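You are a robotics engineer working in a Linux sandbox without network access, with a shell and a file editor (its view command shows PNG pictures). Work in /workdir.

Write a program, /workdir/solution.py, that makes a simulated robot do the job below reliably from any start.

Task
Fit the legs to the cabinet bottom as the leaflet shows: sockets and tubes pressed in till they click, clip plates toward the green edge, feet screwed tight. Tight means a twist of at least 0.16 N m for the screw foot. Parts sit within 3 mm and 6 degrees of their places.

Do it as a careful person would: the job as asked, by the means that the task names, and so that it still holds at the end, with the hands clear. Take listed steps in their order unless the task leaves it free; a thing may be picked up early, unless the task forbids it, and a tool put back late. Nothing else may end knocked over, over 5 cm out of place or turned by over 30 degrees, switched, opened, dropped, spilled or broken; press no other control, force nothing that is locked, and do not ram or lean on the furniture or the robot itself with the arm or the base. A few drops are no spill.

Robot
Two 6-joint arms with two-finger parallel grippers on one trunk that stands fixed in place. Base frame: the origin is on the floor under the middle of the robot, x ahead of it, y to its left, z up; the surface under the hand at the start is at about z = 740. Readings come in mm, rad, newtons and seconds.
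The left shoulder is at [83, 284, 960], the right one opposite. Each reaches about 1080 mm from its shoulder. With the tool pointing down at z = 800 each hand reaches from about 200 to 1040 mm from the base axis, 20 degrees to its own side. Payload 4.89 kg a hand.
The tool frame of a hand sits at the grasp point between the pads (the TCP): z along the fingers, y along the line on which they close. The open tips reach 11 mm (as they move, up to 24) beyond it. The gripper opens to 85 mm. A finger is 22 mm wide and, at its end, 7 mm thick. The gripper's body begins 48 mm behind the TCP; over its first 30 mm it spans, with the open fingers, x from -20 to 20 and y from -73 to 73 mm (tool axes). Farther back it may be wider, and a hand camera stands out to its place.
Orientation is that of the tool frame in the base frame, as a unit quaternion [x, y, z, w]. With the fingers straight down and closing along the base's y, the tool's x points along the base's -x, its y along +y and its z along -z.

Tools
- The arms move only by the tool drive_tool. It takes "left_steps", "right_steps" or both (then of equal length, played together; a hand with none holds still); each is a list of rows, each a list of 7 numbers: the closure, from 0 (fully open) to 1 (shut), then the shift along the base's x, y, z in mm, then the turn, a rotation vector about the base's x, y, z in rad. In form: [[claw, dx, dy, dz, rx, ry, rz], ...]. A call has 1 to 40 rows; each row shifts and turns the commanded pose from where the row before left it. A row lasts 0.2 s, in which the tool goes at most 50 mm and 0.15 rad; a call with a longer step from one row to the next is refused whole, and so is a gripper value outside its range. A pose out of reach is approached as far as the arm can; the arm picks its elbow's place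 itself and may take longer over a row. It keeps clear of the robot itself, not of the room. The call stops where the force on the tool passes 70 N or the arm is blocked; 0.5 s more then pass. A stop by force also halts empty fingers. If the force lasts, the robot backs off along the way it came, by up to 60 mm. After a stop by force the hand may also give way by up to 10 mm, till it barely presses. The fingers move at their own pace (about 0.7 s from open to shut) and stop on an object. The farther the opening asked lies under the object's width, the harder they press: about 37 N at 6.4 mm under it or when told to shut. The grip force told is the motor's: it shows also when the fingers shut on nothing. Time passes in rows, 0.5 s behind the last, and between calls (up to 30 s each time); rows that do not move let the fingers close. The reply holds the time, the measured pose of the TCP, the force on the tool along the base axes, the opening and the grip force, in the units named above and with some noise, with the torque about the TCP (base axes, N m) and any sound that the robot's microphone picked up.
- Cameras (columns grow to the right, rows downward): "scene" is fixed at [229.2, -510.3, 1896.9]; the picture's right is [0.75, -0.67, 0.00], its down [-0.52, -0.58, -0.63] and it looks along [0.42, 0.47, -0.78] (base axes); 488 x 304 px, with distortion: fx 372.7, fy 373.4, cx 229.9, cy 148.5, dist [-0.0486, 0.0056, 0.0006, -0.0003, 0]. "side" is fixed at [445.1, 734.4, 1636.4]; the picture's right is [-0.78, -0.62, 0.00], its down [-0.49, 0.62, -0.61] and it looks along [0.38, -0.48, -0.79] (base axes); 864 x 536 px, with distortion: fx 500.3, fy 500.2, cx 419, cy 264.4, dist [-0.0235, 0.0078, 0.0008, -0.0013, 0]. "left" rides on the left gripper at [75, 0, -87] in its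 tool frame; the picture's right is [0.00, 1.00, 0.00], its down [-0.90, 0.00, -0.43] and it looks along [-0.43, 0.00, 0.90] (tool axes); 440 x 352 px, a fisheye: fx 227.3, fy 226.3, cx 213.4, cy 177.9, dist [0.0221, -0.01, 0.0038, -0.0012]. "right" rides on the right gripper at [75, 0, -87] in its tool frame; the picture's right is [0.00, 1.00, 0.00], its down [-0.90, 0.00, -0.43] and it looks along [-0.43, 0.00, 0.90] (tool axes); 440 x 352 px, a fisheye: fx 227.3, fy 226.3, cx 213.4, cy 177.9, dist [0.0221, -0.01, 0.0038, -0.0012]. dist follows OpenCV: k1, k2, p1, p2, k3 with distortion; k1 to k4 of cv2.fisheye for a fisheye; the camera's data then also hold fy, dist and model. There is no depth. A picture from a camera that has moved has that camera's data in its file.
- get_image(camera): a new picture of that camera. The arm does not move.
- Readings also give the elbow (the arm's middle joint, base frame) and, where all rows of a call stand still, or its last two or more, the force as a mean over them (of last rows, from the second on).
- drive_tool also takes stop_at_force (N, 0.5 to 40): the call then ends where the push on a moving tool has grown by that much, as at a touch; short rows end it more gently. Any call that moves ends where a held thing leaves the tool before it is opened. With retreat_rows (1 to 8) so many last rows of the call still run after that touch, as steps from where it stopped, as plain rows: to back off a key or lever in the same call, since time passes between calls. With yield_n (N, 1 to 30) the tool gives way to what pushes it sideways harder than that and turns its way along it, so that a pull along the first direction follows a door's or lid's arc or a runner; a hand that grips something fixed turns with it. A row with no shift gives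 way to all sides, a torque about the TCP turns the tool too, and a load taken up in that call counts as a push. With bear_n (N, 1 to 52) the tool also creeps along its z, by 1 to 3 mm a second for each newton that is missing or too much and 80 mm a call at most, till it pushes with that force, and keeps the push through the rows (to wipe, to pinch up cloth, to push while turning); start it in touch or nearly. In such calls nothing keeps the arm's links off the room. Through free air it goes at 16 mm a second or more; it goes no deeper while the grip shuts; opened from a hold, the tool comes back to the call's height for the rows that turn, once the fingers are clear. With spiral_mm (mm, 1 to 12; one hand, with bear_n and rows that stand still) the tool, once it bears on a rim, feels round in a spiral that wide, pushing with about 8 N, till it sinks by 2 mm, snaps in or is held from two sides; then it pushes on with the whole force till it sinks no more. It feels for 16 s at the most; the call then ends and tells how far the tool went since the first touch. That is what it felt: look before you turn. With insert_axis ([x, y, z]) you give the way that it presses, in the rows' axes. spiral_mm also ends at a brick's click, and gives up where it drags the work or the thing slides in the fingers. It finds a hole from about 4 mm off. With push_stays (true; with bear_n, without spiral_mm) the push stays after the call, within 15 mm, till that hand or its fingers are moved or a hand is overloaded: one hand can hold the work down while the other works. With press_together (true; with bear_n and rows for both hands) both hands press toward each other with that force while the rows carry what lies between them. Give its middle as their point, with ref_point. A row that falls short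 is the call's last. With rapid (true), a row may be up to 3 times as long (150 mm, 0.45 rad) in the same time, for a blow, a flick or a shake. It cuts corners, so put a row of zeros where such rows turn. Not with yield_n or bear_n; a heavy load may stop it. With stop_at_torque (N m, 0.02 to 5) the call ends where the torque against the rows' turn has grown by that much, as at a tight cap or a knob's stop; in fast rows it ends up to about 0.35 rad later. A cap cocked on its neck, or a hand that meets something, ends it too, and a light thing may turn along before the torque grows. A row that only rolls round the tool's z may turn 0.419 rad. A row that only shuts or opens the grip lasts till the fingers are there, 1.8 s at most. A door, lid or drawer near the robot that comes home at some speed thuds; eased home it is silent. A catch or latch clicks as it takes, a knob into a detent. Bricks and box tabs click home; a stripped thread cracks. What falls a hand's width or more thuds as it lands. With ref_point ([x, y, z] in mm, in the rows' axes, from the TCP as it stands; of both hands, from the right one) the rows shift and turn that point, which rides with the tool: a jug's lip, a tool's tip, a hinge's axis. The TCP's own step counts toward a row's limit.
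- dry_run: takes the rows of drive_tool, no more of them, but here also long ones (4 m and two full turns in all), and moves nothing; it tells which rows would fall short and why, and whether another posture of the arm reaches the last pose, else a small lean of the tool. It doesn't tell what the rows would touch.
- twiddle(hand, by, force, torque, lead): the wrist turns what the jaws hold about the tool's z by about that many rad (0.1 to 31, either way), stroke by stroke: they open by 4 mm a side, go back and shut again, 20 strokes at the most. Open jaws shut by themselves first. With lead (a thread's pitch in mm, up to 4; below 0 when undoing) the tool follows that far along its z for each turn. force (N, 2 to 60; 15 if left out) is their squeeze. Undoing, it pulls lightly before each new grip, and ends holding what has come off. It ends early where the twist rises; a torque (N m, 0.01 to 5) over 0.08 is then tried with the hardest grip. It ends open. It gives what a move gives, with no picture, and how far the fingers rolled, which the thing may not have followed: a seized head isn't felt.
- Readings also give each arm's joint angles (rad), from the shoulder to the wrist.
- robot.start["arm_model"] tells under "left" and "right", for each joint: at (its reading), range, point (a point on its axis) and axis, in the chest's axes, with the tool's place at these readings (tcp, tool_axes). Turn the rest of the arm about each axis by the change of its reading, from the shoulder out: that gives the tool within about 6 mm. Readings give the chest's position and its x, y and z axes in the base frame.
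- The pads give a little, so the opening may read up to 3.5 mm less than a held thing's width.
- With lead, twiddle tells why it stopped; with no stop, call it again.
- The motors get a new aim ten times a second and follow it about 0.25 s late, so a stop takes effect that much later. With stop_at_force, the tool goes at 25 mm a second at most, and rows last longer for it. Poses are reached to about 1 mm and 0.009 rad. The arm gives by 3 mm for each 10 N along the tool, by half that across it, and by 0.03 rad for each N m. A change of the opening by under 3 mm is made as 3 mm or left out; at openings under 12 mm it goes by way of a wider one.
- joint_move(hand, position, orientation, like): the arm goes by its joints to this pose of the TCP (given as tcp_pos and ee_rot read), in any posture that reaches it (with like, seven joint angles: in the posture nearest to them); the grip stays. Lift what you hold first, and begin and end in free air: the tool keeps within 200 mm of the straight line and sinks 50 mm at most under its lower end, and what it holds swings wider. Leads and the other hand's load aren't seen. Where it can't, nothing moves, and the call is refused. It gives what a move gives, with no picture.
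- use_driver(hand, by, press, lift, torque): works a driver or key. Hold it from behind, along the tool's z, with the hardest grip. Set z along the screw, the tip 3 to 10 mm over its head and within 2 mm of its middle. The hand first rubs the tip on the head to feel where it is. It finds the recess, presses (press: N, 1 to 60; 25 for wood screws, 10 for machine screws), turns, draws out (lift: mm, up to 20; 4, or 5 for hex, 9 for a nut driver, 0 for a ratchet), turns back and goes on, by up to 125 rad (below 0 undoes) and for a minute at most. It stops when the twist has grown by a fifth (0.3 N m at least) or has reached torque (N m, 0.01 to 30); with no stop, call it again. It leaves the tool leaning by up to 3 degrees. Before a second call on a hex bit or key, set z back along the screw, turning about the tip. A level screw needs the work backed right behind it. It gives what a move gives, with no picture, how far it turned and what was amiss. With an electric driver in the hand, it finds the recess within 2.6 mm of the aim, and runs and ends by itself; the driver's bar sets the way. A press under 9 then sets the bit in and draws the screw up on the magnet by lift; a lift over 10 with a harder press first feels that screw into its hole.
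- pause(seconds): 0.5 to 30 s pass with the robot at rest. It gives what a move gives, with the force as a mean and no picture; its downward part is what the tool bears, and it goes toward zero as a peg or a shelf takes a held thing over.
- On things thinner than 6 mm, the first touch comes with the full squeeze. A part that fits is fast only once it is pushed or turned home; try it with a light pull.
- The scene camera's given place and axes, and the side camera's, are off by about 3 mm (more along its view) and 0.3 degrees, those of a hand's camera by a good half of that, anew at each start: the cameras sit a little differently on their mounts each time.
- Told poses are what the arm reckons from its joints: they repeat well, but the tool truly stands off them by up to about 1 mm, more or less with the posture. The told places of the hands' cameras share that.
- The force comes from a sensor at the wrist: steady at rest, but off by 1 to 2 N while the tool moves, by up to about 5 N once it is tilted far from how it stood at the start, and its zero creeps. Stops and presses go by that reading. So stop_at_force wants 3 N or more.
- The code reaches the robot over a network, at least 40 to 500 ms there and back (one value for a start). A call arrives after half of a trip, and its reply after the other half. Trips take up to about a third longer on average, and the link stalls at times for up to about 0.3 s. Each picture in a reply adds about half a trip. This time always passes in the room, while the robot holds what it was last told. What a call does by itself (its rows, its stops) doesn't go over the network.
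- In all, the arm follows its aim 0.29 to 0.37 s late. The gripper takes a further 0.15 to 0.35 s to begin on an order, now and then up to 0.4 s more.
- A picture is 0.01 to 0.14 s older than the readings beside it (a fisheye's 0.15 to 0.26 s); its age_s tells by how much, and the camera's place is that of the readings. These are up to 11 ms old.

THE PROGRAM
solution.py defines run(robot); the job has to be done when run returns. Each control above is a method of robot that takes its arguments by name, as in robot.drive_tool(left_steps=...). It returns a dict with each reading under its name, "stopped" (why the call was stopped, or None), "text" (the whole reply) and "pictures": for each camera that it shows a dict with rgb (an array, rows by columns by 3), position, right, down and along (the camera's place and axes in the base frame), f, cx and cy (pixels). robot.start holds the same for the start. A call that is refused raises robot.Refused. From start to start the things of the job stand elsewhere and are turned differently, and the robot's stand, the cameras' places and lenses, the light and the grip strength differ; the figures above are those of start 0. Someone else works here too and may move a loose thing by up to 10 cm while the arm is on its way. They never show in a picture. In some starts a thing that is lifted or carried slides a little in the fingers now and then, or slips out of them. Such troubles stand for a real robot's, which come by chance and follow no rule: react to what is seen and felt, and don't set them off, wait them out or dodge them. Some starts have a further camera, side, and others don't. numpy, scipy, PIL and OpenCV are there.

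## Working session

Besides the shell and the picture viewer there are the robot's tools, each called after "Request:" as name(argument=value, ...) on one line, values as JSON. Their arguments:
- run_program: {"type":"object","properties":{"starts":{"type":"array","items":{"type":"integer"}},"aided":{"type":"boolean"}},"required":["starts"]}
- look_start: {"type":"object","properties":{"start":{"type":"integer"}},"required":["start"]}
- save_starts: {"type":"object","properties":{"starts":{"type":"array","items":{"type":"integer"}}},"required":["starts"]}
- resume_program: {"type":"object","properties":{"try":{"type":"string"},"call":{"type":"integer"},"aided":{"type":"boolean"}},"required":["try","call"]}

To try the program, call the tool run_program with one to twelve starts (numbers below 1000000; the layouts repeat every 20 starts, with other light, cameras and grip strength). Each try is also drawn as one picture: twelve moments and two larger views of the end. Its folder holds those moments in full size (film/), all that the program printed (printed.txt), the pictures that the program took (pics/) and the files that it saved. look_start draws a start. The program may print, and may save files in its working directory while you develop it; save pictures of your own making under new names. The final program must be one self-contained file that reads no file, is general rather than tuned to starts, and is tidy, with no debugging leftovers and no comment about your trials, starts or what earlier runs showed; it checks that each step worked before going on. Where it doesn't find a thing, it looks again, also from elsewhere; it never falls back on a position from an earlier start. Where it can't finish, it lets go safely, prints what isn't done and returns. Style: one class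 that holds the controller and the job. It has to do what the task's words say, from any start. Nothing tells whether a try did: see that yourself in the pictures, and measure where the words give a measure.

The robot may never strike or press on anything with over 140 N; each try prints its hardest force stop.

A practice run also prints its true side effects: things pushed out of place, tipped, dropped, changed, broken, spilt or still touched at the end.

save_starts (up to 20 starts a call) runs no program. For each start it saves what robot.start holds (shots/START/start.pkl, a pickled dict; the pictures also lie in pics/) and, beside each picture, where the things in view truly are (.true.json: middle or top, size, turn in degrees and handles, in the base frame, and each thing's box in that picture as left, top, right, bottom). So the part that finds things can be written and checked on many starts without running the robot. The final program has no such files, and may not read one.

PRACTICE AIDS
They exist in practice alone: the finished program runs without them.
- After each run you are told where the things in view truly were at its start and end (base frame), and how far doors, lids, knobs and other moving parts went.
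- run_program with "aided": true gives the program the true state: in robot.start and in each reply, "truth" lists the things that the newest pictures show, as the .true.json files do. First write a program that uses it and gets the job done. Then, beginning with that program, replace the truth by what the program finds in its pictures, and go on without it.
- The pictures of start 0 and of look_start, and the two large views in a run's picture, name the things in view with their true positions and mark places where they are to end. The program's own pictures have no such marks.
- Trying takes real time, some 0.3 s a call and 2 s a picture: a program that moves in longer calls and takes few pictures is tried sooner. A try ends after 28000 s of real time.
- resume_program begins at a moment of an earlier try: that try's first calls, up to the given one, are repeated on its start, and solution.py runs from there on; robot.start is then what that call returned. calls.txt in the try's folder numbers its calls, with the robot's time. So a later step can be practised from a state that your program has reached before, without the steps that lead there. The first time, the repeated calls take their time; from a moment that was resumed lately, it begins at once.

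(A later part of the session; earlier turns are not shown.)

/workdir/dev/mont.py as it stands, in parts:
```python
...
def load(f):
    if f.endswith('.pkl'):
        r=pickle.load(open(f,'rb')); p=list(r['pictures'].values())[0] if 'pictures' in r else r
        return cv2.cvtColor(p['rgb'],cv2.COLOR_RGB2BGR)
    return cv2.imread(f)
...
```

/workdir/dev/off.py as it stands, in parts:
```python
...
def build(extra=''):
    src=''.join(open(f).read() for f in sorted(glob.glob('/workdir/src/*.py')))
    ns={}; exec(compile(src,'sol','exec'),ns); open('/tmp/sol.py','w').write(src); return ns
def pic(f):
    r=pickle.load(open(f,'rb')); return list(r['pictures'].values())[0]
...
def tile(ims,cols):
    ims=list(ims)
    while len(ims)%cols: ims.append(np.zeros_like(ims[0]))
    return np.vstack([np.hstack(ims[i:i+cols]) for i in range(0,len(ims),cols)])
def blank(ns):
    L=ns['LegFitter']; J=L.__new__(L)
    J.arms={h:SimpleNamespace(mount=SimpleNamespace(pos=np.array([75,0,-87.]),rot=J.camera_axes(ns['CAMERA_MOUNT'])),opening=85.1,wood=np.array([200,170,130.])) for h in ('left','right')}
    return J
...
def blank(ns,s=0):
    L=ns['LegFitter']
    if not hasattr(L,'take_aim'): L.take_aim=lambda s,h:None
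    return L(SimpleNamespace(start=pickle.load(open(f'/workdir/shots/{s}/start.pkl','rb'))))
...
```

```bash
cd /workdir; cut -c1-330 runs/005_start0/printed.txt | tail -n +61; for r in 006 007 008; do echo == $r; cut -c1-300 runs/${r}_start0/printed.txt | grep -v '^fix' | head -70; done
```

```text
move left 107.7 [877.6, 365.4, 919.0] [-0.1  0.3 -0.1] F [-0.65, -0.03, 0.18] T [0.01, -0.08, -0.01] w 67.5 0.1 
fix left 109.3 [876.9, 364.6, 919.8] [ 0.3 -0.3 -0. ] F [0.16, 0.08, 0.11] T [-0.02, 0.05, -0.01] w 67.5 0.1 
   truth peg socket [877.0, 365.0, 768.0] -90.0 0 [748.0, 788.0]
move left 112.5 [843.0, 611.9, 929.4] [ 0.3 -0.3 -0. ] F [0.05, 0.71, 0.35] T [-0.09, 0.01, 0.0] w 67.5 0.0 
fix left 114.2 [842.8, 612.3, 930.4] [-0.1  0.3 -0.1] F [-0.28, 0.39, 0.19] T [-0.06, -0.04, 0.0] w 67.5 0.0 
   truth leg tube [843.0, 612.0, 802.0] -128.0 0 [740.0, 864.0]
move left 116.4 [842.8, 612.4, 930.5] [-0.1  0.3 -0.1] F [-0.28, 0.48, 0.11] T [-0.07, -0.03, 0.0] w 67.5 0.1 
fix left 118.0 [842.8, 612.3, 930.5] [-0.1  0.   0.3] F [-0.4, 0.44, 0.28] T [-0.08, -0.06, 0.0] w 67.5 0.2 
   truth leg tube [843.0, 612.0, 802.0] -128.0 0 [740.0, 864.0]
move left 120.2 [842.8, 612.3, 930.5] [-0.1  0.   0.3] F [-0.36, 0.43, 0.29] T [-0.08, -0.05, -0.01] w 67.5 0.2 
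fix left 121.8 [843.5, 611.6, 929.4] [-0.1 -0.5  0. ] F [0.22, -0.13, 0.08] T [0.0, 0.05, 0.0] w 67.5 0.0 
move left 123.6 [843.2, 611.3, 844.1] [-0.1 -0.2 -0.1] F [0.1, 0.33, -0.26] T [-0.05, -0.03, 0.01] w 67.5 0.1 
fix left 125.2 [842.5, 612.0, 845.4] [-0.1 -0.2 -0.1] F [-0.56, 0.0, 0.3] T [0.02, -0.07, 0.01] w 67.5 0.0 
grip left 127.5 [843.2, 612.3, 845.4] [ 0.  -0.2 -0.1] F [-0.23, 0.19, -0.21] T [-0.02, -0.01, 0.0] w 33.3 36.6 
move left 129.3 [843.3, 612.4, 930.8] [ 0.  -0.2 -0.1] F [-0.76, -0.1, 0.21] T [0.01, -0.08, -0.01] w 33.3 36.8 
move left 132.1 [712.7, 365.2, 930.4] [ 0.  -0.2 -0.2] F [-0.21, -0.33, -0.41] T [0.01, 0.03, 0.0] w 33.3 37.0 
move left 133.8 [712.9, 365.2, 897.8] [ 0.  -0.2 -0.1] F [0.14, 0.03, -0.52] T [-0.02, 0.01, 0.03] w 33.3 36.9 
fix left 135.4 [712.8, 365.3, 896.7] [0.  0.2 0.2] F [-0.42, -0.18, 0.46] T [0.03, -0.04, 0.01] w 33.3 36.7 
   truth leg tube [713.0, 365.0, 853.0] -128.0 0 [791.0, 915.0]
move left 137.6 [712.8, 365.4, 896.8] [0.  0.2 0.2] F [-0.33, -0.23, 0.54] T [0.02, -0.04, 0.01] w 33.3 36.2 
fix left 139.2 [713.7, 364.6, 896.7] [ 0.  -0.2 -0.2] F [-0.46, 0.12, -0.35] T [-0.03, -0.06, -0.01] w 33.3 36.8 
   truth leg tube [714.0, 365.0, 853.0] -128.0 0 [791.0, 915.0]
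move left 142.3 [713.5, 364.6, 878.9] [ 0.  -0.2 -0.1] F [0.04, 0.43, -0.23] T [-0.05, 0.03, 0.01] w 33.3 36.5 
step left 144.2 [713.7, 364.6, 875.8] [ 0.  -0.2 -0.1] F [-0.53, 0.63, -0.16] T [-0.07, -0.04, 0.01] w 33.3 36.7 
step left 146.0 [713.4, 364.7, 872.6] [ 0.  -0.2 -0.1] F [-0.32, 0.17, -0.12] T [0.06, 0.05, 0.0] w 33.3 37.0 
step left 147.9 [713.4, 364.9, 870.8] [ 0.  -0.2 -0.1] F [-0.74, 0.19, 2.46] T [0.07, 0.02, 0.0] w 33.3 37.0 
step left 149.7 [713.6, 364.9, 870.7] [ 0.  -0.2  0. ] F [-1.45, 0.16, 8.74] T [0.05, 0.07, 0.0] w 33.3 36.3 
step left 151.6 [713.8, 365.0, 870.7] [ 0.  -0.1  0. ] F [-2.62, 0.18, 15.05] T [0.05, 0.21, 0.0] w 33.3 36.4 
step left 153.4 [713.8, 364.7, 870.6] [-0.  -0.2  0.1] F [-2.94, 1.1, 21.47] T [0.12, 0.23, 0.0] w 33.3 36.0 
step left 155.2 [713.8, 364.9, 870.5] [ 0.  -0.5  0. ] F [-3.49, 0.52, 27.23] T [0.05, 0.15, 0.01] w 33.3 37.2 
step left 157.1 [714.4, 364.8, 870.3] [-0.  -0.5  0.1] F [-3.65, 1.36, 31.86] T [-0.01, 0.16, 0.01] w 33.3 36.6 
step left 158.9 [713.6, 364.7, 869.5] [-0.  -0.6  0.1] F [-5.77, 1.52, 36.4] T [-0.06, 0.19, 0.0] w 33.3 36.1 ['heard: snap']
step left 160.8 [713.6, 364.7, 869.5] [-0.  -0.7  0.1] F [-8.19, 2.88, 42.71] T [-0.07, 0.18, 0.01] w 33.3 36.5 
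step left 162.6 [714.0, 364.9, 867.2] [-0.1 -0.9  0. ] F [-7.42, 1.77, 44.93] T [-0.12, 0.17, -0.03] w 33.3 37.2 
step left 164.4 [714.5, 365.1, 864.2] [ 0.  -0.9  0. ] F [-6.57, 0.61, 45.37] T [-0.07, 0.13, 0.01] w 33.3 37.0 
step left 166.3 [714.8, 364.8, 861.4] [-0.1 -0.9  0. ] F [-7.21, 0.59, 45.14] T [-0.04, 0.05, 0.01] w 33.3 37.1 
step left 168.1 [715.1, 364.6, 859.0] [ 0. -1.  0.] F [-4.69, 2.0, 45.97] T [-0.1, 0.1, 0.01] w 33.3 37.1 
step left 169.9 [715.5, 364.8, 856.1] [ 0.  -1.1  0. ] F [-3.02, 0.36, 45.03] T [-0.04, 0.13, 0.03] w 33.3 36.4 
step left 171.8 [715.5, 365.1, 853.8] [-0.1 -1.1  0. ] F [-3.86, 0.4, 46.57] T [-0.03, 0.12, 0.01] w 33.6 36.8 
step left 173.6 [715.6, 365.1, 853.8] [ 0.1 -1.1 -0. ] F [-6.18, 0.41, 53.49] T [0.08, 0.11, 0.05] w 33.9 36.7 
   truth leg tube [714.0, 365.0, 826.0] -128.0 0 [764.0, 888.0]
grip left 177.2 [715.3, 365.3, 853.8] [ 0.  -1.3  0. ] F [-0.24, 0.25, 0.45] T [-0.03, 0.0, 0.02] w 67.8 0.1 
move left 179.0 [710.6, 364.1, 914.3] [-0.   1.  -0.2] F [-0.57, 0.71, 0.37] T [-0.1, -0.01, -0.01] w 67.8 0.1 
fix left 180.7 [712.7, 365.1, 939.9] [-0.   0.1 -0.1] F [-0.45, 0.32, 0.34] T [-0.05, 0.01, -0.01] w 67.8 0.1 
   truth leg tube [714.0, 365.0, 826.0] -128.0 0 [764.0, 888.0]
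== 006
move left 183.7 [712.8, 365.2, 999.7] [-0.   0.1 -0.1] F [-0.76, 0.37, 0.08] T [-0.03, -0.07, 0.0] w 85.1 0.1 
move left 185.5 [760.6, 380.1, 959.6] [0.  0.  0.2] F [0.25, 0.72, 0.01] T [-0.09, -0.05, 0.0] w 85.1 0.0 
move right 189.3 [650.1, -50.4, 1050.2] [90.1  0.  -0.3] F [-0.25, -0.25, -0.07] T [0.09, -0.05, -0.03] w 85.1 0.2 
move right 192.3 [730.2, 169.3, 1059.4] [ 89.9 -59.8   0.1] F [0.8, -0.36, -0.76] T [0.32, 0.05, 0.1] w 85.1 0.1 
move left 196.7 [760.5, 380.0, 959.7] [-90.   -0.1   0.2] F [-0.48, 0.51, -0.21] T [-0.09, -0.04, 0.01] w 85.1 0.0 
move left 199.5 [760.5, 380.0, 959.7] [-90.   -0.1   0.2] F [-0.57, 0.62, -0.28] T [-0.08, -0.06, 0.0] w 51.2 0.1 
move left 203.8 [760.6, 380.1, 959.8] [-0.1 -0.1  0.3] F [-0.19, 0.39, -0.22] T [-0.08, -0.03, 0.0] w 60.2 0.1 
move right 206.9 [649.9, -50.4, 1050.2] [90.   0.1 -0.1] F [-0.31, -0.66, -0.66] T [0.0, -0.03, -0.02] w 85.1 0.1 
move right 210.8 [560.3, -199.5, 1050.0] [ 0.2 -0.1 -0.1] F [0.18, 0.29, -0.25] T [-0.07, 0.08, -0.02] w 85.1 0.1 
move left 213.4 [937.6, 531.1, 945.1] [  2.1 -24.8  -0.1] F [0.15, 0.17, 0.0] T [0.01, -0.14, -0.01] w 60.2 0.0 
move left 215.6 [938.2, 531.4, 805.6] [  2.1 -24.8  -0.1] F [-0.5, -0.16, -0.18] T [0.04, -0.1, 0.04] w 60.2 0.1 
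move left 217.8 [938.3, 531.3, 765.5] [  2.1 -24.8  -0.1] F [-0.06, 0.25, -0.12] T [-0.07, -0.06, -0.03] w 60.2 0.0 
grip left 220.0 [938.3, 531.3, 765.8] [  2.1 -25.   -0.1] F [-0.19, 0.48, 1.06] T [-0.11, -0.08, -0.01] w 44.2 36.5 
move left 222.8 [937.6, 531.0, 945.7] [  2.1 -25.1  -0. ] F [-1.1, -0.05, 0.02] T [-0.01, -0.2, -0.05] w 44.2 36.1 
   truth kickboard clip [968.0, 532.0, 929.0] -88.0 0 [920.0, 938.0]
move left 226.2 [677.0, 365.5, 943.2] [  0.2 -25.   -0.3] F [-1.02, -0.68, -0.27] T [0.07, -0.03, 0.0] w 44.2 36.3 
move left 228.4 [677.3, 365.6, 918.1] [  0.1 -25.2   0.1] F [-0.5, -0.14, -0.07] T [0.02, -0.09, 0.0] w 44.2 36.4 
   truth kickboard clip [708.0, 366.0, 902.0] -90.0 0 [892.0, 911.0]
step left 231.3 [677.6, 365.4, 915.1] [  0.1 -25.2   0.1] F [-0.99, -0.28, -0.29] T [0.05, -0.17, 0.04] w 44.2 36.6 
step left 233.1 [677.5, 365.9, 911.9] [  0.1 -25.2   0.1] F [-0.35, 0.38, 0.09] T [-0.06, -0.04, -0.03] w 44.2 36.5 
step left 235.0 [677.4, 365.5, 908.8] [  0.1 -25.1   0.1] F [-0.82, -0.6, 0.02] T [0.03, -0.04, -0.01] w 44.2 36.3 
step left 236.8 [677.3, 365.6, 906.0] [  0.1 -25.2   0.1] F [-0.89, -0.39, 0.3] T [0.01, -0.06, 0.0] w 44.2 35.9 
step left 238.6 [677.3, 365.4, 903.0] [  0.1 -25.2   0.1] F [-0.94, -0.56, -0.15] T [0.07, -0.09, 0.03] w 44.2 36.9 
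step left 240.4 [677.2, 365.6, 899.8] [  0.1 -25.2   0.1] F [-0.53, -0.23, 0.09] T [0.02, -0.04, 0.01] w 44.2 36.3 
step left 242.3 [677.4, 365.4, 896.9] [  0.1 -25.2   0.1] F [-0.33, -0.48, -0.03] T [0.07, -0.03, 0.04] w 44.2 36.4 
step left 244.1 [677.3, 365.4, 893.6] [  0.1 -25.2   0.1] F [-0.41, -0.2, 0.07] T [0.03, -0.04, 0.01] w 44.2 36.4 
step left 245.9 [677.4, 365.3, 891.1] [  0.1 -25.2   0.1] F [-0.41, 0.26, -0.34] T [-0.05, -0.05, -0.02] w 44.2 36.6 
step left 247.7 [677.3, 365.3, 888.1] [  0.1 -25.2   0.1] F [-0.92, 0.12, -0.2] T [-0.01, -0.11, -0.01] w 44.2 36.8 
step left 249.6 [677.4, 365.2, 885.0] [  0.1 -25.2   0.1] F [-0.61, 0.02, 0.09] T [-0.02, -0.07, -0.01] w 44.2 36.4 
step left 251.4 [677.4, 365.3, 881.9] [  0.1 -25.2   0.1] F [-0.8, 0.04, 0.07] T [-0.01, -0.08, -0.01] w 44.2 36.6 
   truth kickboard clip [708.0, 366.0, 865.0] -90.0 0 [856.0, 875.0]
step left 253.8 [677.3, 365.2, 877.0] [  0.1 -25.2   0.1] F [-0.75, -0.39, -0.11] T [0.04, -0.08, 0.02] w 44.2 36.5 
step left 255.7 [677.6, 365.3, 871.9] [  0.1 -25.2   0.1] F [-0.55, 0.1, 0.19] T [-0.02, -0.07, -0.02] w 44.2 36.1 
step left 257.5 [677.3, 365.4, 867.2] [  0.1 -25.2   0.1] F [-0.87, -0.22, 0.1] T [0.02, -0.09, 0.0] w 44.2 36.0 
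step left 259.3 [677.4, 365.2, 862.0] [  0.1 -25.2   0.1] F [-0.46, -0.38, 0.21] T [0.06, -0.03, 0.02] w 44.2 36.7 
step left 261.1 [677.2, 365.3, 857.4] [  0.1 -25.2   0.1] F [-0.97, -0.22, 0.11] T [0.0, -0.11, 0.0] w 44.2 36.6 
step left 263.0 [677.5, 365.3, 852.5] [  0.1 -25.2   0.1] F [-0.74, -0.48, -0.01] T [0.06, -0.09, 0.03] w 44.2 36.5 
step left 264.8 [677.6, 364.9, 847.2] [  0.1 -25.2   0.1] F [-0.46, -0.43, 0.25] T [0.06, -0.01, 0.03] w 44.2 36.2 
step left 266.7 [677.6, 365.1, 842.3] [  0.1 -25.2   0.1] F [-0.72, -0.66, 0.0] T [0.05, -0.04, 0.02] w 44.2 36.5 
step left 268.5 [677.6, 365.3, 837.2] [  0.1 -25.2   0.1] F [-0.43, -0.1, 0.4] T [0.02, -0.04, 0.0] w 44.2 36.1 
step left 270.4 [677.5, 365.2, 832.1] [  0.1 -25.2   0.1] F [-0.28, 0.1, -0.08] T [-0.04, -0.02, -0.01] w 44.2 35.4 
step left 272.2 [677.3, 364.9, 826.8] [  0.1 -25.2   0.1] F [-0.4, -0.37, -0.12] T [0.04, -0.04, 0.01] w 44.2 36.5 
step left 274.1 [677.4, 365.2, 821.9] [  0.1 -25.2   0.1] F [-0.75, -0.29, -0.27] T [0.02, -0.09, 0.01] w 44.2 36.2 
step left 275.9 [677.6, 365.0, 817.0] [  0.1 -25.2   0.1] F [-0.54, -0.42, -0.08] T [0.06, -0.08, 0.02] w 44.2 36.6 
step left 277.9 [677.2, 364.9, 813.6] [  0.1 -25.4   0.1] F [-1.42, -0.31, 3.4] T [0.02, -0.15, 0.0] w 44.2 36.4 
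step left 279.7 [677.2, 364.9, 813.4] [ -0.1 -25.8   0.2] F [-3.15, -0.07, 12.29] T [-0.02, -0.18, -0.02] w 44.2 37.0 
step left 281.6 [677.0, 364.9, 813.3] [ -0.1 -26.1   0.2] F [-5.34, -0.12, 22.89] T [0.02, -0.3, -0.01] w 44.2 36.6 
   truth kickboard clip [708.0, 365.0, 797.0] -90.0 2 [788.0, 807.0]
grip left 285.6 [676.9, 364.9, 813.3] [  0.1 -26.3   0.2] F [-0.47, -0.08, 0.42] T [0.01, -0.05, -0.01] w 60.2 0.0 
move left 287.4 [646.8, 365.4, 841.9] [  0.1 -25.    0.1] F [-0.69, -0.2, -0.26] T [0.01, -0.01, -0.02] w 60.2 0.1 
   truth kickboard clip [708.0, 365.0, 797.0] -90.0 0 [788.0, 806.0]
move left 290.5 [647.3, 365.0, 972.1] [  0.1 -25.    0.1] F [-0.81, -0.18, 0.36] T [0.04, -0.06, -0.02] w 60.2 0.1 
move left 292.8 [684.2, 480.4, 979.1] [ 0.  -0.1  0. ] F [-0.18, 0.77, -0.05] T [-0.02, 0.03, -0.01] w 76.8 0.1 
move left 294.6 [684.5, 480.9, 899.1] [ 0.  -0.2  0. ] F [0.18, 0.34, -0.35] T [-0.06, 0.0, 0.01] w 76.8 0.1 
move left 298.3 [683.9, 479.3, 780.4] [0.  0.2 0.2] F [0.23, 0.99, -0.1] T [-0.14, 0.06, 0.01] w 76.8 0.1 
grip left 301.2 [683.9, 479.3, 780.9] [0.  0.2 0.2] F [0.08, 0.95, 1.89] T [-0.14, 0.09, 0.01] w 55.7 36.6 
move left 303.4 [683.9, 479.7, 950.7] [0.  0.2 0. ] F [-0.59, 0.04, -0.01] T [-0.03, 0.0, -0.03] w 55.7 36.8 
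move left 305.5 [713.9, 364.6, 949.9] [0.  0.2 0. ] F [0.34, -0.21, -0.39] T [-0.08, 0.03, 0.0] w 55.7 36.6 
move left 307.6 [714.2, 364.6, 932.7] [0.  0.2 0. ] F [0.44, 0.49, -0.13] T [-0.09, 0.09, 0.01] w 55.7 36.6 
   truth screw foot [714.0, 365.0, 912.0] -69.0 0 [891.0, 932.0]
step left 310.6 [714.1, 364.6, 929.6] [0.  0.2 0. ] F [-0.04, 0.53, -0.23] T [-0.08, 0.03, 0.01] w 55.7 37.2 
step left 312.4 [714.0, 364.7, 927.4] [0.  0.2 0. ] F [0.18, 0.23, -0.1] T [-0.01, 0.03, -0.01] w 55.7 36.8 
step left 314.3 [714.2, 364.9, 924.6] [0.  0.2 0. ] F [0.08, 0.53, -0.11] T [0.01, 0.0, 0.01] w 55.7 36.4 
step left 316.2 [714.2, 364.9, 922.1] [0.  0.2 0.1] F [-0.11, 0.54, 0.14] T [-0.01, -0.02, 0.0] w 55.7 36.6 
step left 318.0 [713.9, 365.0, 921.1] [0.  0.3 0.2] F [-1.34, 0.86, 2.65] T [0.04, 0.04, 0.0] w 55.7 37.1 
step left 319.8 [713.9, 365.0, 921.1] [0.  0.2 0.2] F [-1.87, 0.43, 8.72] T [0.04, 0.1, 0.01] w 55.7 36.7 
   truth screw foot [714.0, 365.0, 900.0] -69.0 0 [880.0, 920.0]
== 007
rows left 322.3 [713.9, 365.0, 921.4] [0.  0.2 0.2] F [-1.5, 0.39, 6.81] T [0.05, 0.06, 0.0] w 55.7 36.4 
turn left 325.1 [713.8, 364.8, 921.0] [-44.8   0.1   0.2] F [-0.75, 0.51, 6.6] T [-0.04, 0.12, 0.05] w 55.7 36.6 
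   truth screw foot [714.0, 365.0, 900.0] -114.0 0 [880.0, 920.0]
turn left 328.5 [713.8, 364.7, 920.4] [-89.7   0.2   0.2] F [-1.26, 0.59, 6.09] T [-0.03, 0.04, 0.05] w 55.7 36.5 
   truth screw foot [714.0, 365.0, 900.0] -159.0 0 [880.0, 920.0]
turn left 331.9 [713.7, 364.8, 920.0] [-134.8    0.2    0.2] F [-1.3, 0.7, 6.08] T [-0.07, 0.05, 0.05] w 55.7 36.8 
   truth screw foot [714.0, 365.0, 899.0] 156.0 0 [879.0, 919.0]
turn left 334.5 [713.5, 364.9, 919.8] [-1.684e+02  2.000e-01  1.000e-01] F [-4.0, 2.7, 7.0] T [-0.07, 0.0, 0.04] w 55.7 36.9 ['left hand out of reach, approached as far as the arm can: row 5 (row 5: joint 6 at its end (1 is at the shoulder); short by 1.0 mm and 0.07 rad)']
   truth screw foot [714.0, 365.0, 899.0] 122.0 0 [879.0, 919.0]
grip left 337.9 [713.4, 365.0, 919.8] [-1.684e+02  2.000e-01  1.000e-01] F [-0.27, 0.51, 0.45] T [-0.04, -0.04, 0.01] w 67.8 0.1 
turn left 343.9 [714.1, 364.0, 916.2] [11.4  0.1  0. ] F [-0.16, 0.54, -0.04] T [-0.09, -0.01, -0.02] w 67.8 0.0 
grip left 346.6 [714.2, 365.0, 916.9] [11.4  0.2  0.1] F [-0.77, 3.55, 0.15] T [0.07, -0.15, -0.03] w 55.7 37.4 
turn left 349.4 [714.1, 364.7, 916.5] [-33.5   0.2   0.2] F [-3.1, 3.12, 2.2] T [-0.16, 0.0, 0.02] w 55.7 36.8 
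   truth screw foot [714.0, 365.0, 899.0] 77.0 0 [878.0, 919.0]
turn left 352.9 [713.9, 364.6, 916.1] [-78.2   0.2   0.1] F [-3.51, 2.38, 2.47] T [-0.06, 0.03, 0.03] w 55.7 36.8 
   truth screw foot [714.0, 365.0, 898.0] 32.0 0 [878.0, 918.0]
turn left 356.3 [713.7, 364.6, 915.7] [-1.233e+02  2.000e-01  1.000e-01] F [-4.18, 2.3, 2.09] T [-0.05, -0.02, 0.04] w 55.7 36.8 
   truth screw foot [714.0, 365.0, 898.0] -13.0 0 [878.0, 918.0]
turn left 359.7 [713.7, 364.7, 915.2] [-1.682e+02  2.000e-01  1.000e-01] F [-4.15, 2.53, 2.37] T [-0.01, 0.01, 0.03] w 55.7 37.0 
   truth screw foot [714.0, 365.0, 897.0] -58.0 0 [877.0, 917.0]
grip left 362.7 [713.7, 364.8, 915.2] [-1.682e+02  2.000e-01  1.000e-01] F [-0.34, 0.16, 0.4] T [-0.01, 0.02, -0.01] w 67.8 0.0 
turn left 368.8 [714.0, 363.9, 914.0] [11.4  0.2 -0.1] F [0.07, 0.44, 0.15] T [-0.08, 0.01, -0.02] w 67.8 0.0 
grip left 371.7 [713.9, 365.0, 914.4] [11.4  0.3  0.1] F [-1.42, 2.1, 0.57] T [-0.06, 0.05, -0.03] w 55.7 36.9 
turn left 374.5 [713.9, 364.9, 914.0] [-33.4   0.3   0.2] F [-2.9, 2.3, 1.86] T [-0.03, 0.0, 0.04] w 55.7 36.5 
   truth screw foot [714.0, 365.0, 897.0] -102.0 0 [877.0, 917.0]
turn left 377.9 [714.1, 364.7, 913.7] [-78.3   0.3   0. ] F [-3.82, 2.72, 2.28] T [-0.1, -0.05, 0.03] w 55.7 36.6 
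   truth screw foot [714.0, 365.0, 897.0] -147.0 0 [877.0, 917.0]
turn left 381.2 [714.0, 364.7, 913.3] [-123.3    0.3    0. ] F [-4.27, 2.5, 2.42] T [-0.04, 0.0, 0.03] w 55.7 37.4 
   truth screw foot [714.0, 365.0, 896.0] 168.0 0 [876.0, 916.0]
turn left 384.7 [713.9, 364.8, 912.9] [-168.3    0.3    0. ] F [-4.24, 2.87, 2.16] T [-0.14, 0.04, 0.03] w 55.7 36.9 
   truth screw foot [714.0, 365.0, 896.0] 123.0 0 [876.0, 916.0]
grip left 387.7 [713.8, 364.9, 912.9] [-168.3    0.4    0.2] F [-0.2, 0.7, 0.0] T [-0.1, -0.01, -0.01] w 67.8 0.0 
turn left 393.7 [714.2, 363.6, 911.8] [11.4  0.3  0.1] F [-0.24, 0.12, -0.01] T [-0.02, -0.03, -0.01] w 67.8 0.1 
grip left 396.4 [714.3, 364.7, 911.9] [11.5  0.3  0.3] F [0.11, 3.5, -0.06] T [-0.06, 0.04, -0.04] w 55.7 36.2 
turn left 399.2 [714.3, 364.6, 911.6] [-33.4   0.3   0.2] F [-0.11, 0.79, 2.3] T [-0.04, 0.02, 0.02] w 55.7 37.1 
   truth screw foot [714.0, 365.0, 896.0] 78.0 0 [876.0, 916.0]
turn left 402.6 [714.1, 364.6, 911.3] [-78.4   0.3   0.2] F [-0.9, 0.85, 2.58] T [-0.05, -0.02, 0.04] w 55.7 36.8 
   truth screw foot [714.0, 365.0, 895.0] 33.0 0 [875.0, 915.0]
turn left 406.0 [713.9, 364.6, 910.9] [-123.5    0.3    0.2] F [-2.74, 2.79, 3.01] T [-0.08, 0.02, 0.03] w 55.7 36.8 
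   truth screw foot [714.0, 365.0, 895.0] -12.0 0 [875.0, 915.0]
turn left 409.3 [713.8, 364.8, 910.7] [-168.5    0.3    0.3] F [-2.72, 2.57, 2.97] T [-0.03, 0.0, 0.03] w 55.7 36.5 
   truth screw foot [714.0, 365.0, 894.0] -57.0 0 [874.0, 914.0]
grip left 412.5 [713.7, 364.9, 910.7] [-168.5    0.3    0.3] F [0.07, 0.24, 0.05] T [0.0, 0.0, -0.01] w 67.8 0.0 
turn left 418.5 [714.6, 363.9, 909.6] [11.5 -0.   0.1] F [-0.02, 0.72, -0.01] T [-0.1, 0.0, -0.01] w 67.8 0.1 
grip left 420.6 [714.4, 364.9, 910.1] [11.5  0.1  0.2] F [0.67, 2.33, 1.38] T [0.07, -0.13, -0.03] w 55.7 36.9 
turn left 423.4 [714.3, 364.5, 909.7] [-33.5   0.1   0.2] F [1.8, 2.78, 1.82] T [0.1, -0.1, 0.03] w 55.7 36.6 
   truth screw foot [714.0, 365.0, 894.0] -102.0 0 [874.0, 914.0]
turn left 426.8 [713.9, 364.2, 909.5] [-78.9   0.1   0.3] F [0.37, 1.32, 2.47] T [-0.07, 0.0, 0.02] w 55.7 36.6 
   truth screw foot [714.0, 365.0, 894.0] -148.0 0 [874.0, 914.0]
turn left 430.2 [713.7, 364.2, 909.0] [-1.239e+02  1.000e-01  2.000e-01] F [-1.4, 2.52, 5.12] T [0.05, 0.12, -0.02] w 55.7 36.9 
   truth screw foot [714.0, 365.0, 893.0] 167.0 0 [873.0, 913.0]
turn left 433.6 [713.9, 364.7, 908.6] [-1.685e+02  3.000e-01  1.000e-01] F [-2.32, 3.6, 4.93] T [-0.13, 0.05, 0.03] w 55.7 36.4 
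   truth screw foot [714.0, 365.0, 893.0] 123.0 0 [873.0, 913.0]
grip left 436.5 [713.9, 364.8, 908.7] [-1.685e+02  3.000e-01  1.000e-01] F [0.1, 0.62, -0.31] T [-0.07, 0.0, 0.0] w 67.8 0.1 
turn left 442.6 [714.5, 364.1, 907.3] [11.3  0.1  0. ] F [0.04, 0.62, -0.13] T [-0.11, 0.02, -0.01] w 67.8 0.0 
grip left 445.4 [714.7, 364.8, 907.5] [11.3 -0.   0.1] F [1.27, 2.16, 1.37] T [-0.04, 0.08, -0.01] w 55.7 36.5 
turn left 448.3 [714.6, 364.5, 907.1] [-33.6   0.    0.1] F [0.84, 1.79, 2.27] T [-0.06, 0.02, 0.03] w 55.7 36.7 
   truth screw foot [714.0, 365.0, 893.0] 78.0 0 [872.0, 913.0]
turn left 451.7 [714.0, 364.5, 906.9] [-78.7  -0.    0.2] F [0.59, 1.33, 2.43] T [-0.07, -0.01, 0.04] w 55.7 36.5 
   truth screw foot [714.0, 365.0, 892.0] 32.0 0 [872.0, 912.0]
turn left 455.1 [713.7, 364.5, 906.5] [-1.235e+02  1.000e-01  2.000e-01] F [0.24, 1.08, 4.86] T [0.02, 0.03, 0.04] w 55.7 37.2 
   truth screw foot [714.0, 365.0, 892.0] -12.0 0 [872.0, 912.0]
turn left 458.5 [713.7, 364.7, 906.3] [-1.684e+02  1.000e-01  1.000e-01] F [-1.99, 3.46, 4.94] T [-0.1, 0.11, 0.03] w 55.7 37.0 
   truth screw foot [714.0, 365.0, 891.0] -57.0 0 [871.0, 911.0]
grip left 461.7 [713.7, 364.7, 906.3] [-1.684e+02  1.000e-01  1.000e-01] F [0.77, 0.75, -0.03] T [-0.04, 0.11, 0.0] w 67.8 0.1 
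turn left 467.7 [714.5, 363.9, 904.8] [11.3  0.2  0. ] F [0.16, 0.39, -0.42] T [-0.05, 0.02, -0.02] w 67.8 0.1 
grip left 469.9 [714.4, 364.7, 905.4] [11.3  0.1  0.2] F [1.27, 2.21, 0.98] T [-0.08, 0.12, -0.03] w 55.7 36.4 
turn left 472.8 [714.4, 364.5, 905.0] [-33.5   0.1   0.2] F [0.7, 1.47, 1.85] T [-0.12, 0.03, 0.02] w 55.7 36.6 
   truth screw foot [714.0, 365.0, 891.0] -102.0 0 [871.0, 911.0]
turn left 476.2 [714.1, 364.3, 904.4] [-78.4   0.1   0.2] F [0.19, 1.14, 2.95] T [-0.12, -0.02, 0.02] w 55.7 36.9 
== 008
move left 524.0 [714.2, 364.0, 910.0] [139.6   0.2  -0.2] F [0.07, 0.38, -0.09] T [-0.03, 0.03, 0.01] w 67.8 0.1 
grip left 526.9 [714.4, 364.1, 910.4] [ 1.396e+02  1.000e-01 -3.000e-01] F [-0.16, 0.53, 1.43] T [-0.04, -0.02, 0.0] w 55.7 36.0 
turn left 531.1 [713.9, 364.0, 909.8] [69.4  0.2 -0.3] F [-0.25, 0.52, 2.87] T [-0.08, 0.04, 0.02] w 55.7 36.4 
   truth screw foot [714.0, 365.0, 889.0] 44.0 0 [869.0, 909.0]
turn left 535.1 [713.5, 364.4, 909.2] [-0.5  0.2 -0.2] F [-2.66, 2.89, 2.69] T [-0.1, 0.04, 0.05] w 55.7 36.8 
   truth screw foot [714.0, 365.0, 889.0] -26.0 0 [869.0, 909.0]
turn left 537.5 [713.5, 364.6, 909.0] [-26.7   0.2  -0.3] F [0.1, 0.8, 0.7] T [-0.01, 0.02, -0.18] w 55.7 36.3 ['stopped in row 6 (left hand): the torque grew by the amount asked; the commanded pose is now the measured one']
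   truth screw foot [714.0, 365.0, 888.0] -52.0 0 [868.0, 908.0]
turn left 539.9 [713.5, 364.6, 909.0] [-26.7   0.2  -0.3] F [-0.07, 0.45, 0.01] T [-0.07, -0.02, 0.17] w 55.7 36.3 
   truth screw foot [714.0, 365.0, 888.0] -53.0 0 [868.0, 908.0]
turn left 542.3 [713.5, 364.6, 909.0] [-28.1   0.3  -0.3] F [-0.03, 0.75, -0.48] T [-0.12, -0.01, 0.18] w 55.7 36.7 
   truth screw foot [714.0, 365.0, 888.0] -54.0 0 [868.0, 908.0]
turn left 544.7 [713.5, 364.6, 909.0] [-29.5   0.2  -0.3] F [0.38, 0.7, -0.29] T [-0.13, 0.08, 0.2] w 55.7 36.5 
   truth screw foot [714.0, 365.0, 888.0] -55.0 0 [868.0, 908.0]
turn left 547.1 [713.5, 364.6, 909.0] [-31.2   0.3  -0.3] F [0.34, 0.43, 0.03] T [-0.05, 0.09, 0.2] w 55.7 36.4 
   truth screw foot [714.0, 365.0, 888.0] -57.0 0 [868.0, 908.0]
turn left 549.5 [713.5, 364.7, 909.0] [-32.3   0.2  -0.3] F [0.01, 0.23, 0.21] T [-0.05, 0.02, 0.22] w 55.7 36.5 
   truth screw foot [714.0, 365.0, 888.0] -58.0 0 [868.0, 908.0]
turn left 551.9 [713.6, 364.7, 909.0] [-33.8   0.2  -0.3] F [0.06, 0.13, -0.14] T [-0.01, 0.03, 0.24] w 55.7 36.2 
   truth screw foot [714.0, 365.0, 888.0] -60.0 0 [868.0, 908.0]
turn left 554.3 [713.6, 364.7, 908.9] [-35.    0.1  -0.3] F [0.09, 0.49, -0.01] T [-0.06, -0.01, 0.24] w 55.7 36.8 
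   truth screw foot [714.0, 365.0, 888.0] -61.0 0 [868.0, 908.0]
turn left 556.7 [713.6, 364.7, 908.9] [-36.6   0.3  -0.3] F [0.02, 0.24, 0.19] T [0.01, 0.04, 0.29] w 55.7 36.4 
   truth screw foot [714.0, 365.0, 888.0] -63.0 0 [868.0, 908.0]
turn left 559.0 [713.6, 364.7, 908.9] [-38.1   0.1  -0.3] F [-0.02, 0.31, 0.1] T [-0.06, 0.01, 0.28] w 55.7 36.3 
   truth screw foot [714.0, 365.0, 888.0] -64.0 0 [868.0, 908.0]
turn left 561.4 [713.6, 364.7, 908.9] [-39.5   0.1  -0.3] F [0.04, 0.5, 0.09] T [-0.09, -0.01, 0.29] w 55.7 36.7 
   truth screw foot [714.0, 365.0, 888.0] -65.0 0 [868.0, 908.0]
turn left 563.8 [713.6, 364.7, 908.9] [-41.    0.2  -0.3] F [-0.22, 0.33, 0.07] T [-0.04, -0.02, 0.3] w 55.7 36.4 
   truth screw foot [714.0, 365.0, 888.0] -67.0 0 [868.0, 908.0]
turn left 566.2 [713.6, 364.7, 908.9] [-42.2   0.1  -0.3] F [-0.02, 0.29, -0.06] T [-0.04, 0.0, 0.29] w 55.7 36.3 
   truth screw foot [714.0, 365.0, 888.0] -68.0 0 [868.0, 908.0]
turn left 568.6 [713.6, 364.7, 908.9] [-43.6   0.2  -0.3] F [-0.45, 0.43, -0.17] T [-0.09, -0.06, 0.43] w 55.7 36.6 
   truth screw foot [714.0, 365.0, 888.0] -69.0 0 [868.0, 908.0]
turn left 571.0 [713.6, 364.7, 908.9] [-43.6   0.2  -0.3] F [-0.47, 0.0, -0.16] T [-0.08, -0.04, 1.21] w 55.7 36.8 
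   truth screw foot [714.0, 365.0, 888.0] -69.0 0 [868.0, 908.0]
grip left 573.6 [713.6, 364.7, 908.9] [-45.6   0.2  -0.3] F [-0.1, 0.57, 0.04] T [-0.13, 0.02, 0.0] w 67.8 0.1 
move left 575.4 [713.4, 364.8, 968.9] [-45.6   0.2  -0.3] F [-0.06, 0.45, 0.02] T [-0.05, 0.08, -0.01] w 67.8 0.1 
   truth screw foot [714.0, 365.0, 888.0] -69.0 0 [868.0, 908.0]
   truth leg tube [714.0, 365.0, 826.0] -128.0 0 [764.0, 888.0]
   truth kickboard clip [708.0, 365.0, 797.0] -91.0 0 [788.0, 806.0]
```

```bash
cd /workdir; cat solution.py; ls runs/009_start1 runs/009_start1/pics | head -60; cat runs/009_start1/calls.txt | cut -c1-200 | head -20
```

```text
import numpy as np, pickle, time
from scipy.spatial.transform import Rotation as Rot
DOWN=Rot.from_quat([0,1,0,0])
def ori(yaw=0,pitch=0): return Rot.from_euler('z',yaw,degrees=True)*Rot.from_euler('y',-pitch,degrees=True)*DOWN
KNOWN=('time_s','left_','right_','chest ','left joints','right joints')
class P:
    def __init__(s,r):
        s.r=r; s.last=r.start; s.claw={h:1-r.start[h+'_width']/85.1 if r.start[h+'_gripper_force']<3 else 1 for h in ('left','right')}
        s.claw={h:min(1,max(0,c)) for h,c in s.claw.items()}
        s.cmd={}; s.sync('left'); s.sync('right')
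    def sync(s,h): s.cmd[h]=(np.array(s.last[h+'_tcp_pos'],float),Rot.from_quat(s.last[h+'_ee_rot']))
    def rep(s,h,tag):
        r=s.last; e=(Rot.from_quat(r[h+'_ee_rot'])*DOWN.inv()).as_euler('ZYX',degrees=True)
        extra=[l for l in r['text'].split('\n') if not l.startswith(KNOWN)]
        print(tag,h,r['time_s'],r[h+'_tcp_pos'],np.round(e,1),'F',r.get(h+'_mean force',r[h+'_contact_force']),'T',r[h+'_ft_torque'],'w',r[h+'_width'],r[h+'_gripper_force'],extra or '')
    def rows(s,h,rows,tag='rows',**k):
        s.last=s.r.drive_tool(**{h+'_steps':[[float(x) for x in r] for r in rows]},**k); s.claw[h]=rows[-1][0]
        s.rep(h,tag); s.sync(h); return s.last
    def move(s,h,p,R=None,claw=None,step=45,still=2,tag='move',**k):
        p0,R0=s.cmd[h]; R=R0 if R is None else R; d=np.array(p,float)-p0; rv=(R*R0.inv()).as_rotvec()
        c=s.claw[h] if claw is None else claw
        n=int(max(1,np.ceil(np.linalg.norm(d)/step),np.ceil(np.linalg.norm(rv)/0.14)))
        s.rows(h,[[c,*(d/n),*(rv/n)]]*n+[[c,0,0,0,0,0,0]]*still,tag=tag,**k)
        if not s.last['stopped'] and not k and np.linalg.norm(s.cmd[h][0]-p)<25: s.cmd[h]=(np.array(p,float),R)
        return s.last
    def grip(s,h,c):
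        k=s.cmd[h]; s.rows(h,[[c,0,0,0,0,0,0]]*3,tag='grip'); s.cmd[h]=k
    def look(s,h,name):
        r=s.r.get_image(camera=h); pickle.dump(r,open(f'{name}.pkl','wb')); return r
    def truth(s,name,cam='side'):
        r=s.r.get_image(camera=cam)
        for t in r.get('truth',[]):
            if name in t['name']: print('   truth',t['name'],t['centre'],t['yaw'],t['tilt'],t['foot_top_z'],{k:v for k,v in t.items() if k not in('name','centre','yaw','tilt','foot_top_z','size','box')})
    def find(s,name,xy):
        best=None
        for cam in ('left','side','scene'):
            r=s.r.get_image(camera=cam)
            c=[t for t in r.get('truth',[]) if name in t['name']]
            if c:
                t=min(c,key=lambda t:np.hypot(t['centre'][0]-xy[0],t['centre'][1]-xy[1])); d=np.hypot(t['centre'][0]-xy[0],t['centre'][1]-xy[1])
                if best is None or d<best[0]: best=(d,t)
                if d<30: break
        t=best[1]; print('   truth',t['name'],t['centre'],t['yaw'],t['tilt'],t['foot_top_z']); return t
    def go(s,h,p,R=None,**k):
        R=s.cmd[h][1] if R is None else R
        s.move(h,p,R,**k); s.sync(h)
        if np.linalg.norm(s.cmd[h][0]-p)>0.6 or (s.cmd[h][1]*R.inv()).magnitude()>0.004: s.move(h,p,R,tag='fix')
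        else: s.cmd[h]=(np.array(p,float),R)
def run(robot):
    p=P(robot); p.rep=lambda h,t: print(t,h,p.last['stopped']) if p.last['stopped'] or 'reach' in p.last['text'] else None
    V={'left':[(740,280,1030,0,0),(760,480,1000,0,0),(820,500,990,90,0),(890,530,990,0,10),(820,520,990,-90,0)],
       'right':[(720,40,1030,0,0),(760,-130,1000,0,0),(820,-150,990,-90,0),(890,-180,990,0,10),(820,-170,990,90,0)]}
    p.move('right',(520,-170,1050),ori(0))
    for h in ('left','right'):
        for i,v in enumerate(V[h]):
            p.move(h,v[:3],ori(*v[3:]),still=3)
            r=robot.get_image(camera=h); r['state']={k:v for k,v in p.last.items() if k!='pictures'}
            pickle.dump(r,open(f'{h}{i}.pkl','wb'))
        p.move(h,(520,450 if h=='left' else -150,1050),ori(0))
runs/009_start1:
calls.txt
film
film.png
left0.pkl
left1.pkl
left2.pkl
left3.pkl
left4.pkl
pics
printed.txt
right0.pkl
right1.pkl
right2.pkl
right3.pkl
right4.pkl
solution.py

runs/009_start1/pics:
000_left.json
000_left.png
000_right.json
000_right.png
000_scene.json
000_scene.png
000_side.json
000_side.png
003_left.json
003_left.png
006_left.json
006_left.png
008_left.json
008_left.png
011_left.json
011_left.png
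013_left.json
013_left.png
017_right.json
017_right.png
020_right.json
020_right.png
022_right.json
022_right.png
025_right.json
025_right.png
027_right.json
027_right.png
1 1.7 s drive_tool
2 3.9 s drive_tool
3 4.0 s get_image
4 6.4 s drive_tool
5 6.5 s get_image
6 10.3 s drive_tool
7 10.4 s get_image
8 14.2 s drive_tool
9 14.4 s get_image
10 18.1 s drive_tool
11 18.3 s get_image
12 21.9 s drive_tool
13 24.6 s drive_tool
14 24.7 s get_image
15 26.9 s drive_tool
16 27.0 s get_image
17 30.8 s drive_tool
18 30.9 s get_image
19 34.7 s drive_tool
20 34.9 s get_image
```

```bash
cd /workdir; ls runs/004_start0/*.pkl runs/005_start0/*.pkl runs/006_start0/*.pkl | xargs -n1 basename | tr '\n' ' '; cat > /tmp/b.py <<'E'
import sys; sys.path.insert(0,'dev')
from off import *
ns=build(); J=blank(ns)
for h in ('left','right'): print({k:np.round(v,1) for k,v in vars(J.arms[h]).items() if k in('base','upper','fore','offset','link','length','roll_limit')})
for s in range(20):
    st=pickle.load(open(f'/workdir/shots/{s}/start.pkl','rb')); print(s,st['left_tcp_pos'],st['left_ee_rot'],st['right_tcp_pos'],st['right_ee_rot'],st['chest position'])
fs=sorted(glob.glob('runs/006_start0/*.pkl'))[-6:]
cv2.imwrite('/tmp/m.png',tile([pic(f)['rgb'][...,::-1] for f in fs if pic(f)['rgb'].shape[0]==352],3))
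E
python3 /tmp/b.py
```

```text
sock_hi713.pkl sock_in713.pkl sock_lo713.pkl tube_hi.pkl tube_in.pkl tube_lo.pkl sock_in.pkl sock_lo.pkl tube_in.pkl tube_lo.pkl clip_done.pkl clip_g.pkl clip_hi.pkl clip_in.pkl clip_lo.pkl clip_pre.pkl foot_hi.pkl foot_lo.pkl hand0.pkl hand1.pkl hand2.pkl {'base': array([ 59.9, 420.2, 960. ]), 'upper': np.float64(425.0), 'fore': np.float64(391.9), 'offset': np.float64(-134.0), 'link': np.float64(100.1), 'length': np.float64(242.0), 'roll_limit': np.float64(3.1)}
{'base': array([  59.9, -419.8,  960. ]), 'upper': np.float64(425.0), 'fore': np.float64(392.0), 'offset': np.float64(134.0), 'link': np.float64(100.0), 'length': np.float64(242.0), 'roll_limit': np.float64(3.1)}
0 [512.7, 361.4, 987.7] [0.0, 1.0, 0.0, 0.0] [559.7, -30.2, 1004.7] [0.0, 1.0, 0.0, 0.0] [-0.1, 0.2, 960.0]
1 [653.2, 411.7, 1041.2] [0.0, 1.0, 0.0, 0.0] [556.8, -60.8, 1055.6] [0.0, 1.0, 0.0, 0.0] [-0.0, 0.0, 960.0]
2 [480.2, 410.9, 988.8] [0.0, 1.0, 0.0, 0.0] [610.9, -115.3, 1041.0] [0.0, 1.0, 0.0, -0.001] [-0.0, 0.0, 960.0]
3 [524.5, 371.7, 1085.3] [0.0, 1.0, 0.0, 0.0] [613.1, -83.0, 991.5] [-0.001, 1.0, 0.0, 0.0] [0.2, 0.1, 960.2]
4 [648.9, 454.2, 995.7] [0.0, 1.0, 0.0, 0.0] [656.0, -57.5, 981.1] [0.0, 1.0, 0.0, 0.0] [0.0, -0.1, 959.9]
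5 [567.7, 444.0, 1052.5] [0.0, 1.0, 0.001, 0.0] [621.1, -31.6, 989.7] [0.0, 1.0, 0.0, 0.0] [0.1, -0.2, 960.0]
6 [540.0, 463.2, 1027.9] [0.0, 1.0, 0.0, 0.0] [554.5, -80.5, 1043.0] [0.001, 1.0, 0.0, 0.0] [0.1, -0.2, 959.9]
7 [570.7, 358.4, 1009.0] [0.001, 1.0, 0.001, 0.0] [617.4, -92.5, 1024.5] [0.0, 1.0, 0.0, 0.0] [-0.1, -0.0, 960.1]
8 [637.9, 434.3, 1046.1] [0.0, 1.0, 0.0, 0.0] [603.2, -127.9, 995.4] [0.0, 1.0, 0.0, 0.0] [-0.2, -0.0, 960.2]
9 [582.1, 391.1, 1048.5] [0.0, 1.0, 0.0, 0.0] [318.2, -468.3, 992.9] [0.0, 1.0, -0.001, 0.0] [0.1, -0.1, 960.1]
10 [514.7, 348.2, 1052.6] [0.0, 1.0, 0.0, 0.0] [555.7, -72.2, 1015.1] [0.0, 1.0, 0.0, 0.0] [0.1, -0.0, 959.8]
11 [548.3, 383.0, 1022.1] [0.0, 1.0, 0.0, 0.001] [559.9, -34.2, 1043.6] [0.0, 1.0, 0.0, 0.001] [0.0, -0.1, 960.1]
12 [563.0, 466.7, 1003.7] [0.0, 1.0, 0.0, -0.001] [555.2, -76.2, 1088.1] [0.0, 1.0, 0.001, 0.001] [0.0, -0.2, 960.0]
13 [509.9, 315.7, 1039.6] [0.0, 1.0, 0.0, 0.0] [559.0, -43.2, 995.1] [0.0, 1.0, 0.0, 0.001] [-0.1, -0.0, 960.0]
14 [497.8, 460.6, 1055.1] [0.0, 1.0, 0.0, 0.0] [632.1, -149.4, 1030.6] [0.0, 1.0, 0.0, 0.0] [-0.1, -0.1, 960.0]
15 [547.4, 381.9, 996.3] [0.0, 1.0, 0.0, -0.001] [601.2, -56.5, 1045.0] [0.0, 1.0, 0.0, 0.0] [0.1, -0.1, 959.9]
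16 [509.5, 473.6, 1054.7] [0.0, 1.0, 0.0, 0.0] [552.9, -92.7, 1041.0] [0.0, 1.0, 0.0, 0.001] [-0.0, 0.1, 960.2]
17 [525.7, 437.2, 1021.6] [0.001, 1.0, 0.0, 0.0] [557.1, -62.8, 1054.1] [0.0, 1.0, 0.001, 0.0] [0.1, 0.1, 960.2]
18 [642.0, 485.5, 1040.2] [-0.001, 1.0, 0.0, 0.0] [559.7, -28.4, 998.1] [0.0, 1.0, 0.0, 0.0] [0.1, 0.2, 960.2]
19 [461.2, 406.0, 1016.1] [0.0, 1.0, 0.0, 0.0] [620.1, -129.5, 986.2] [-0.001, 1.0, 0.001, 0.0] [0.2, 0.1, 960.1]
```

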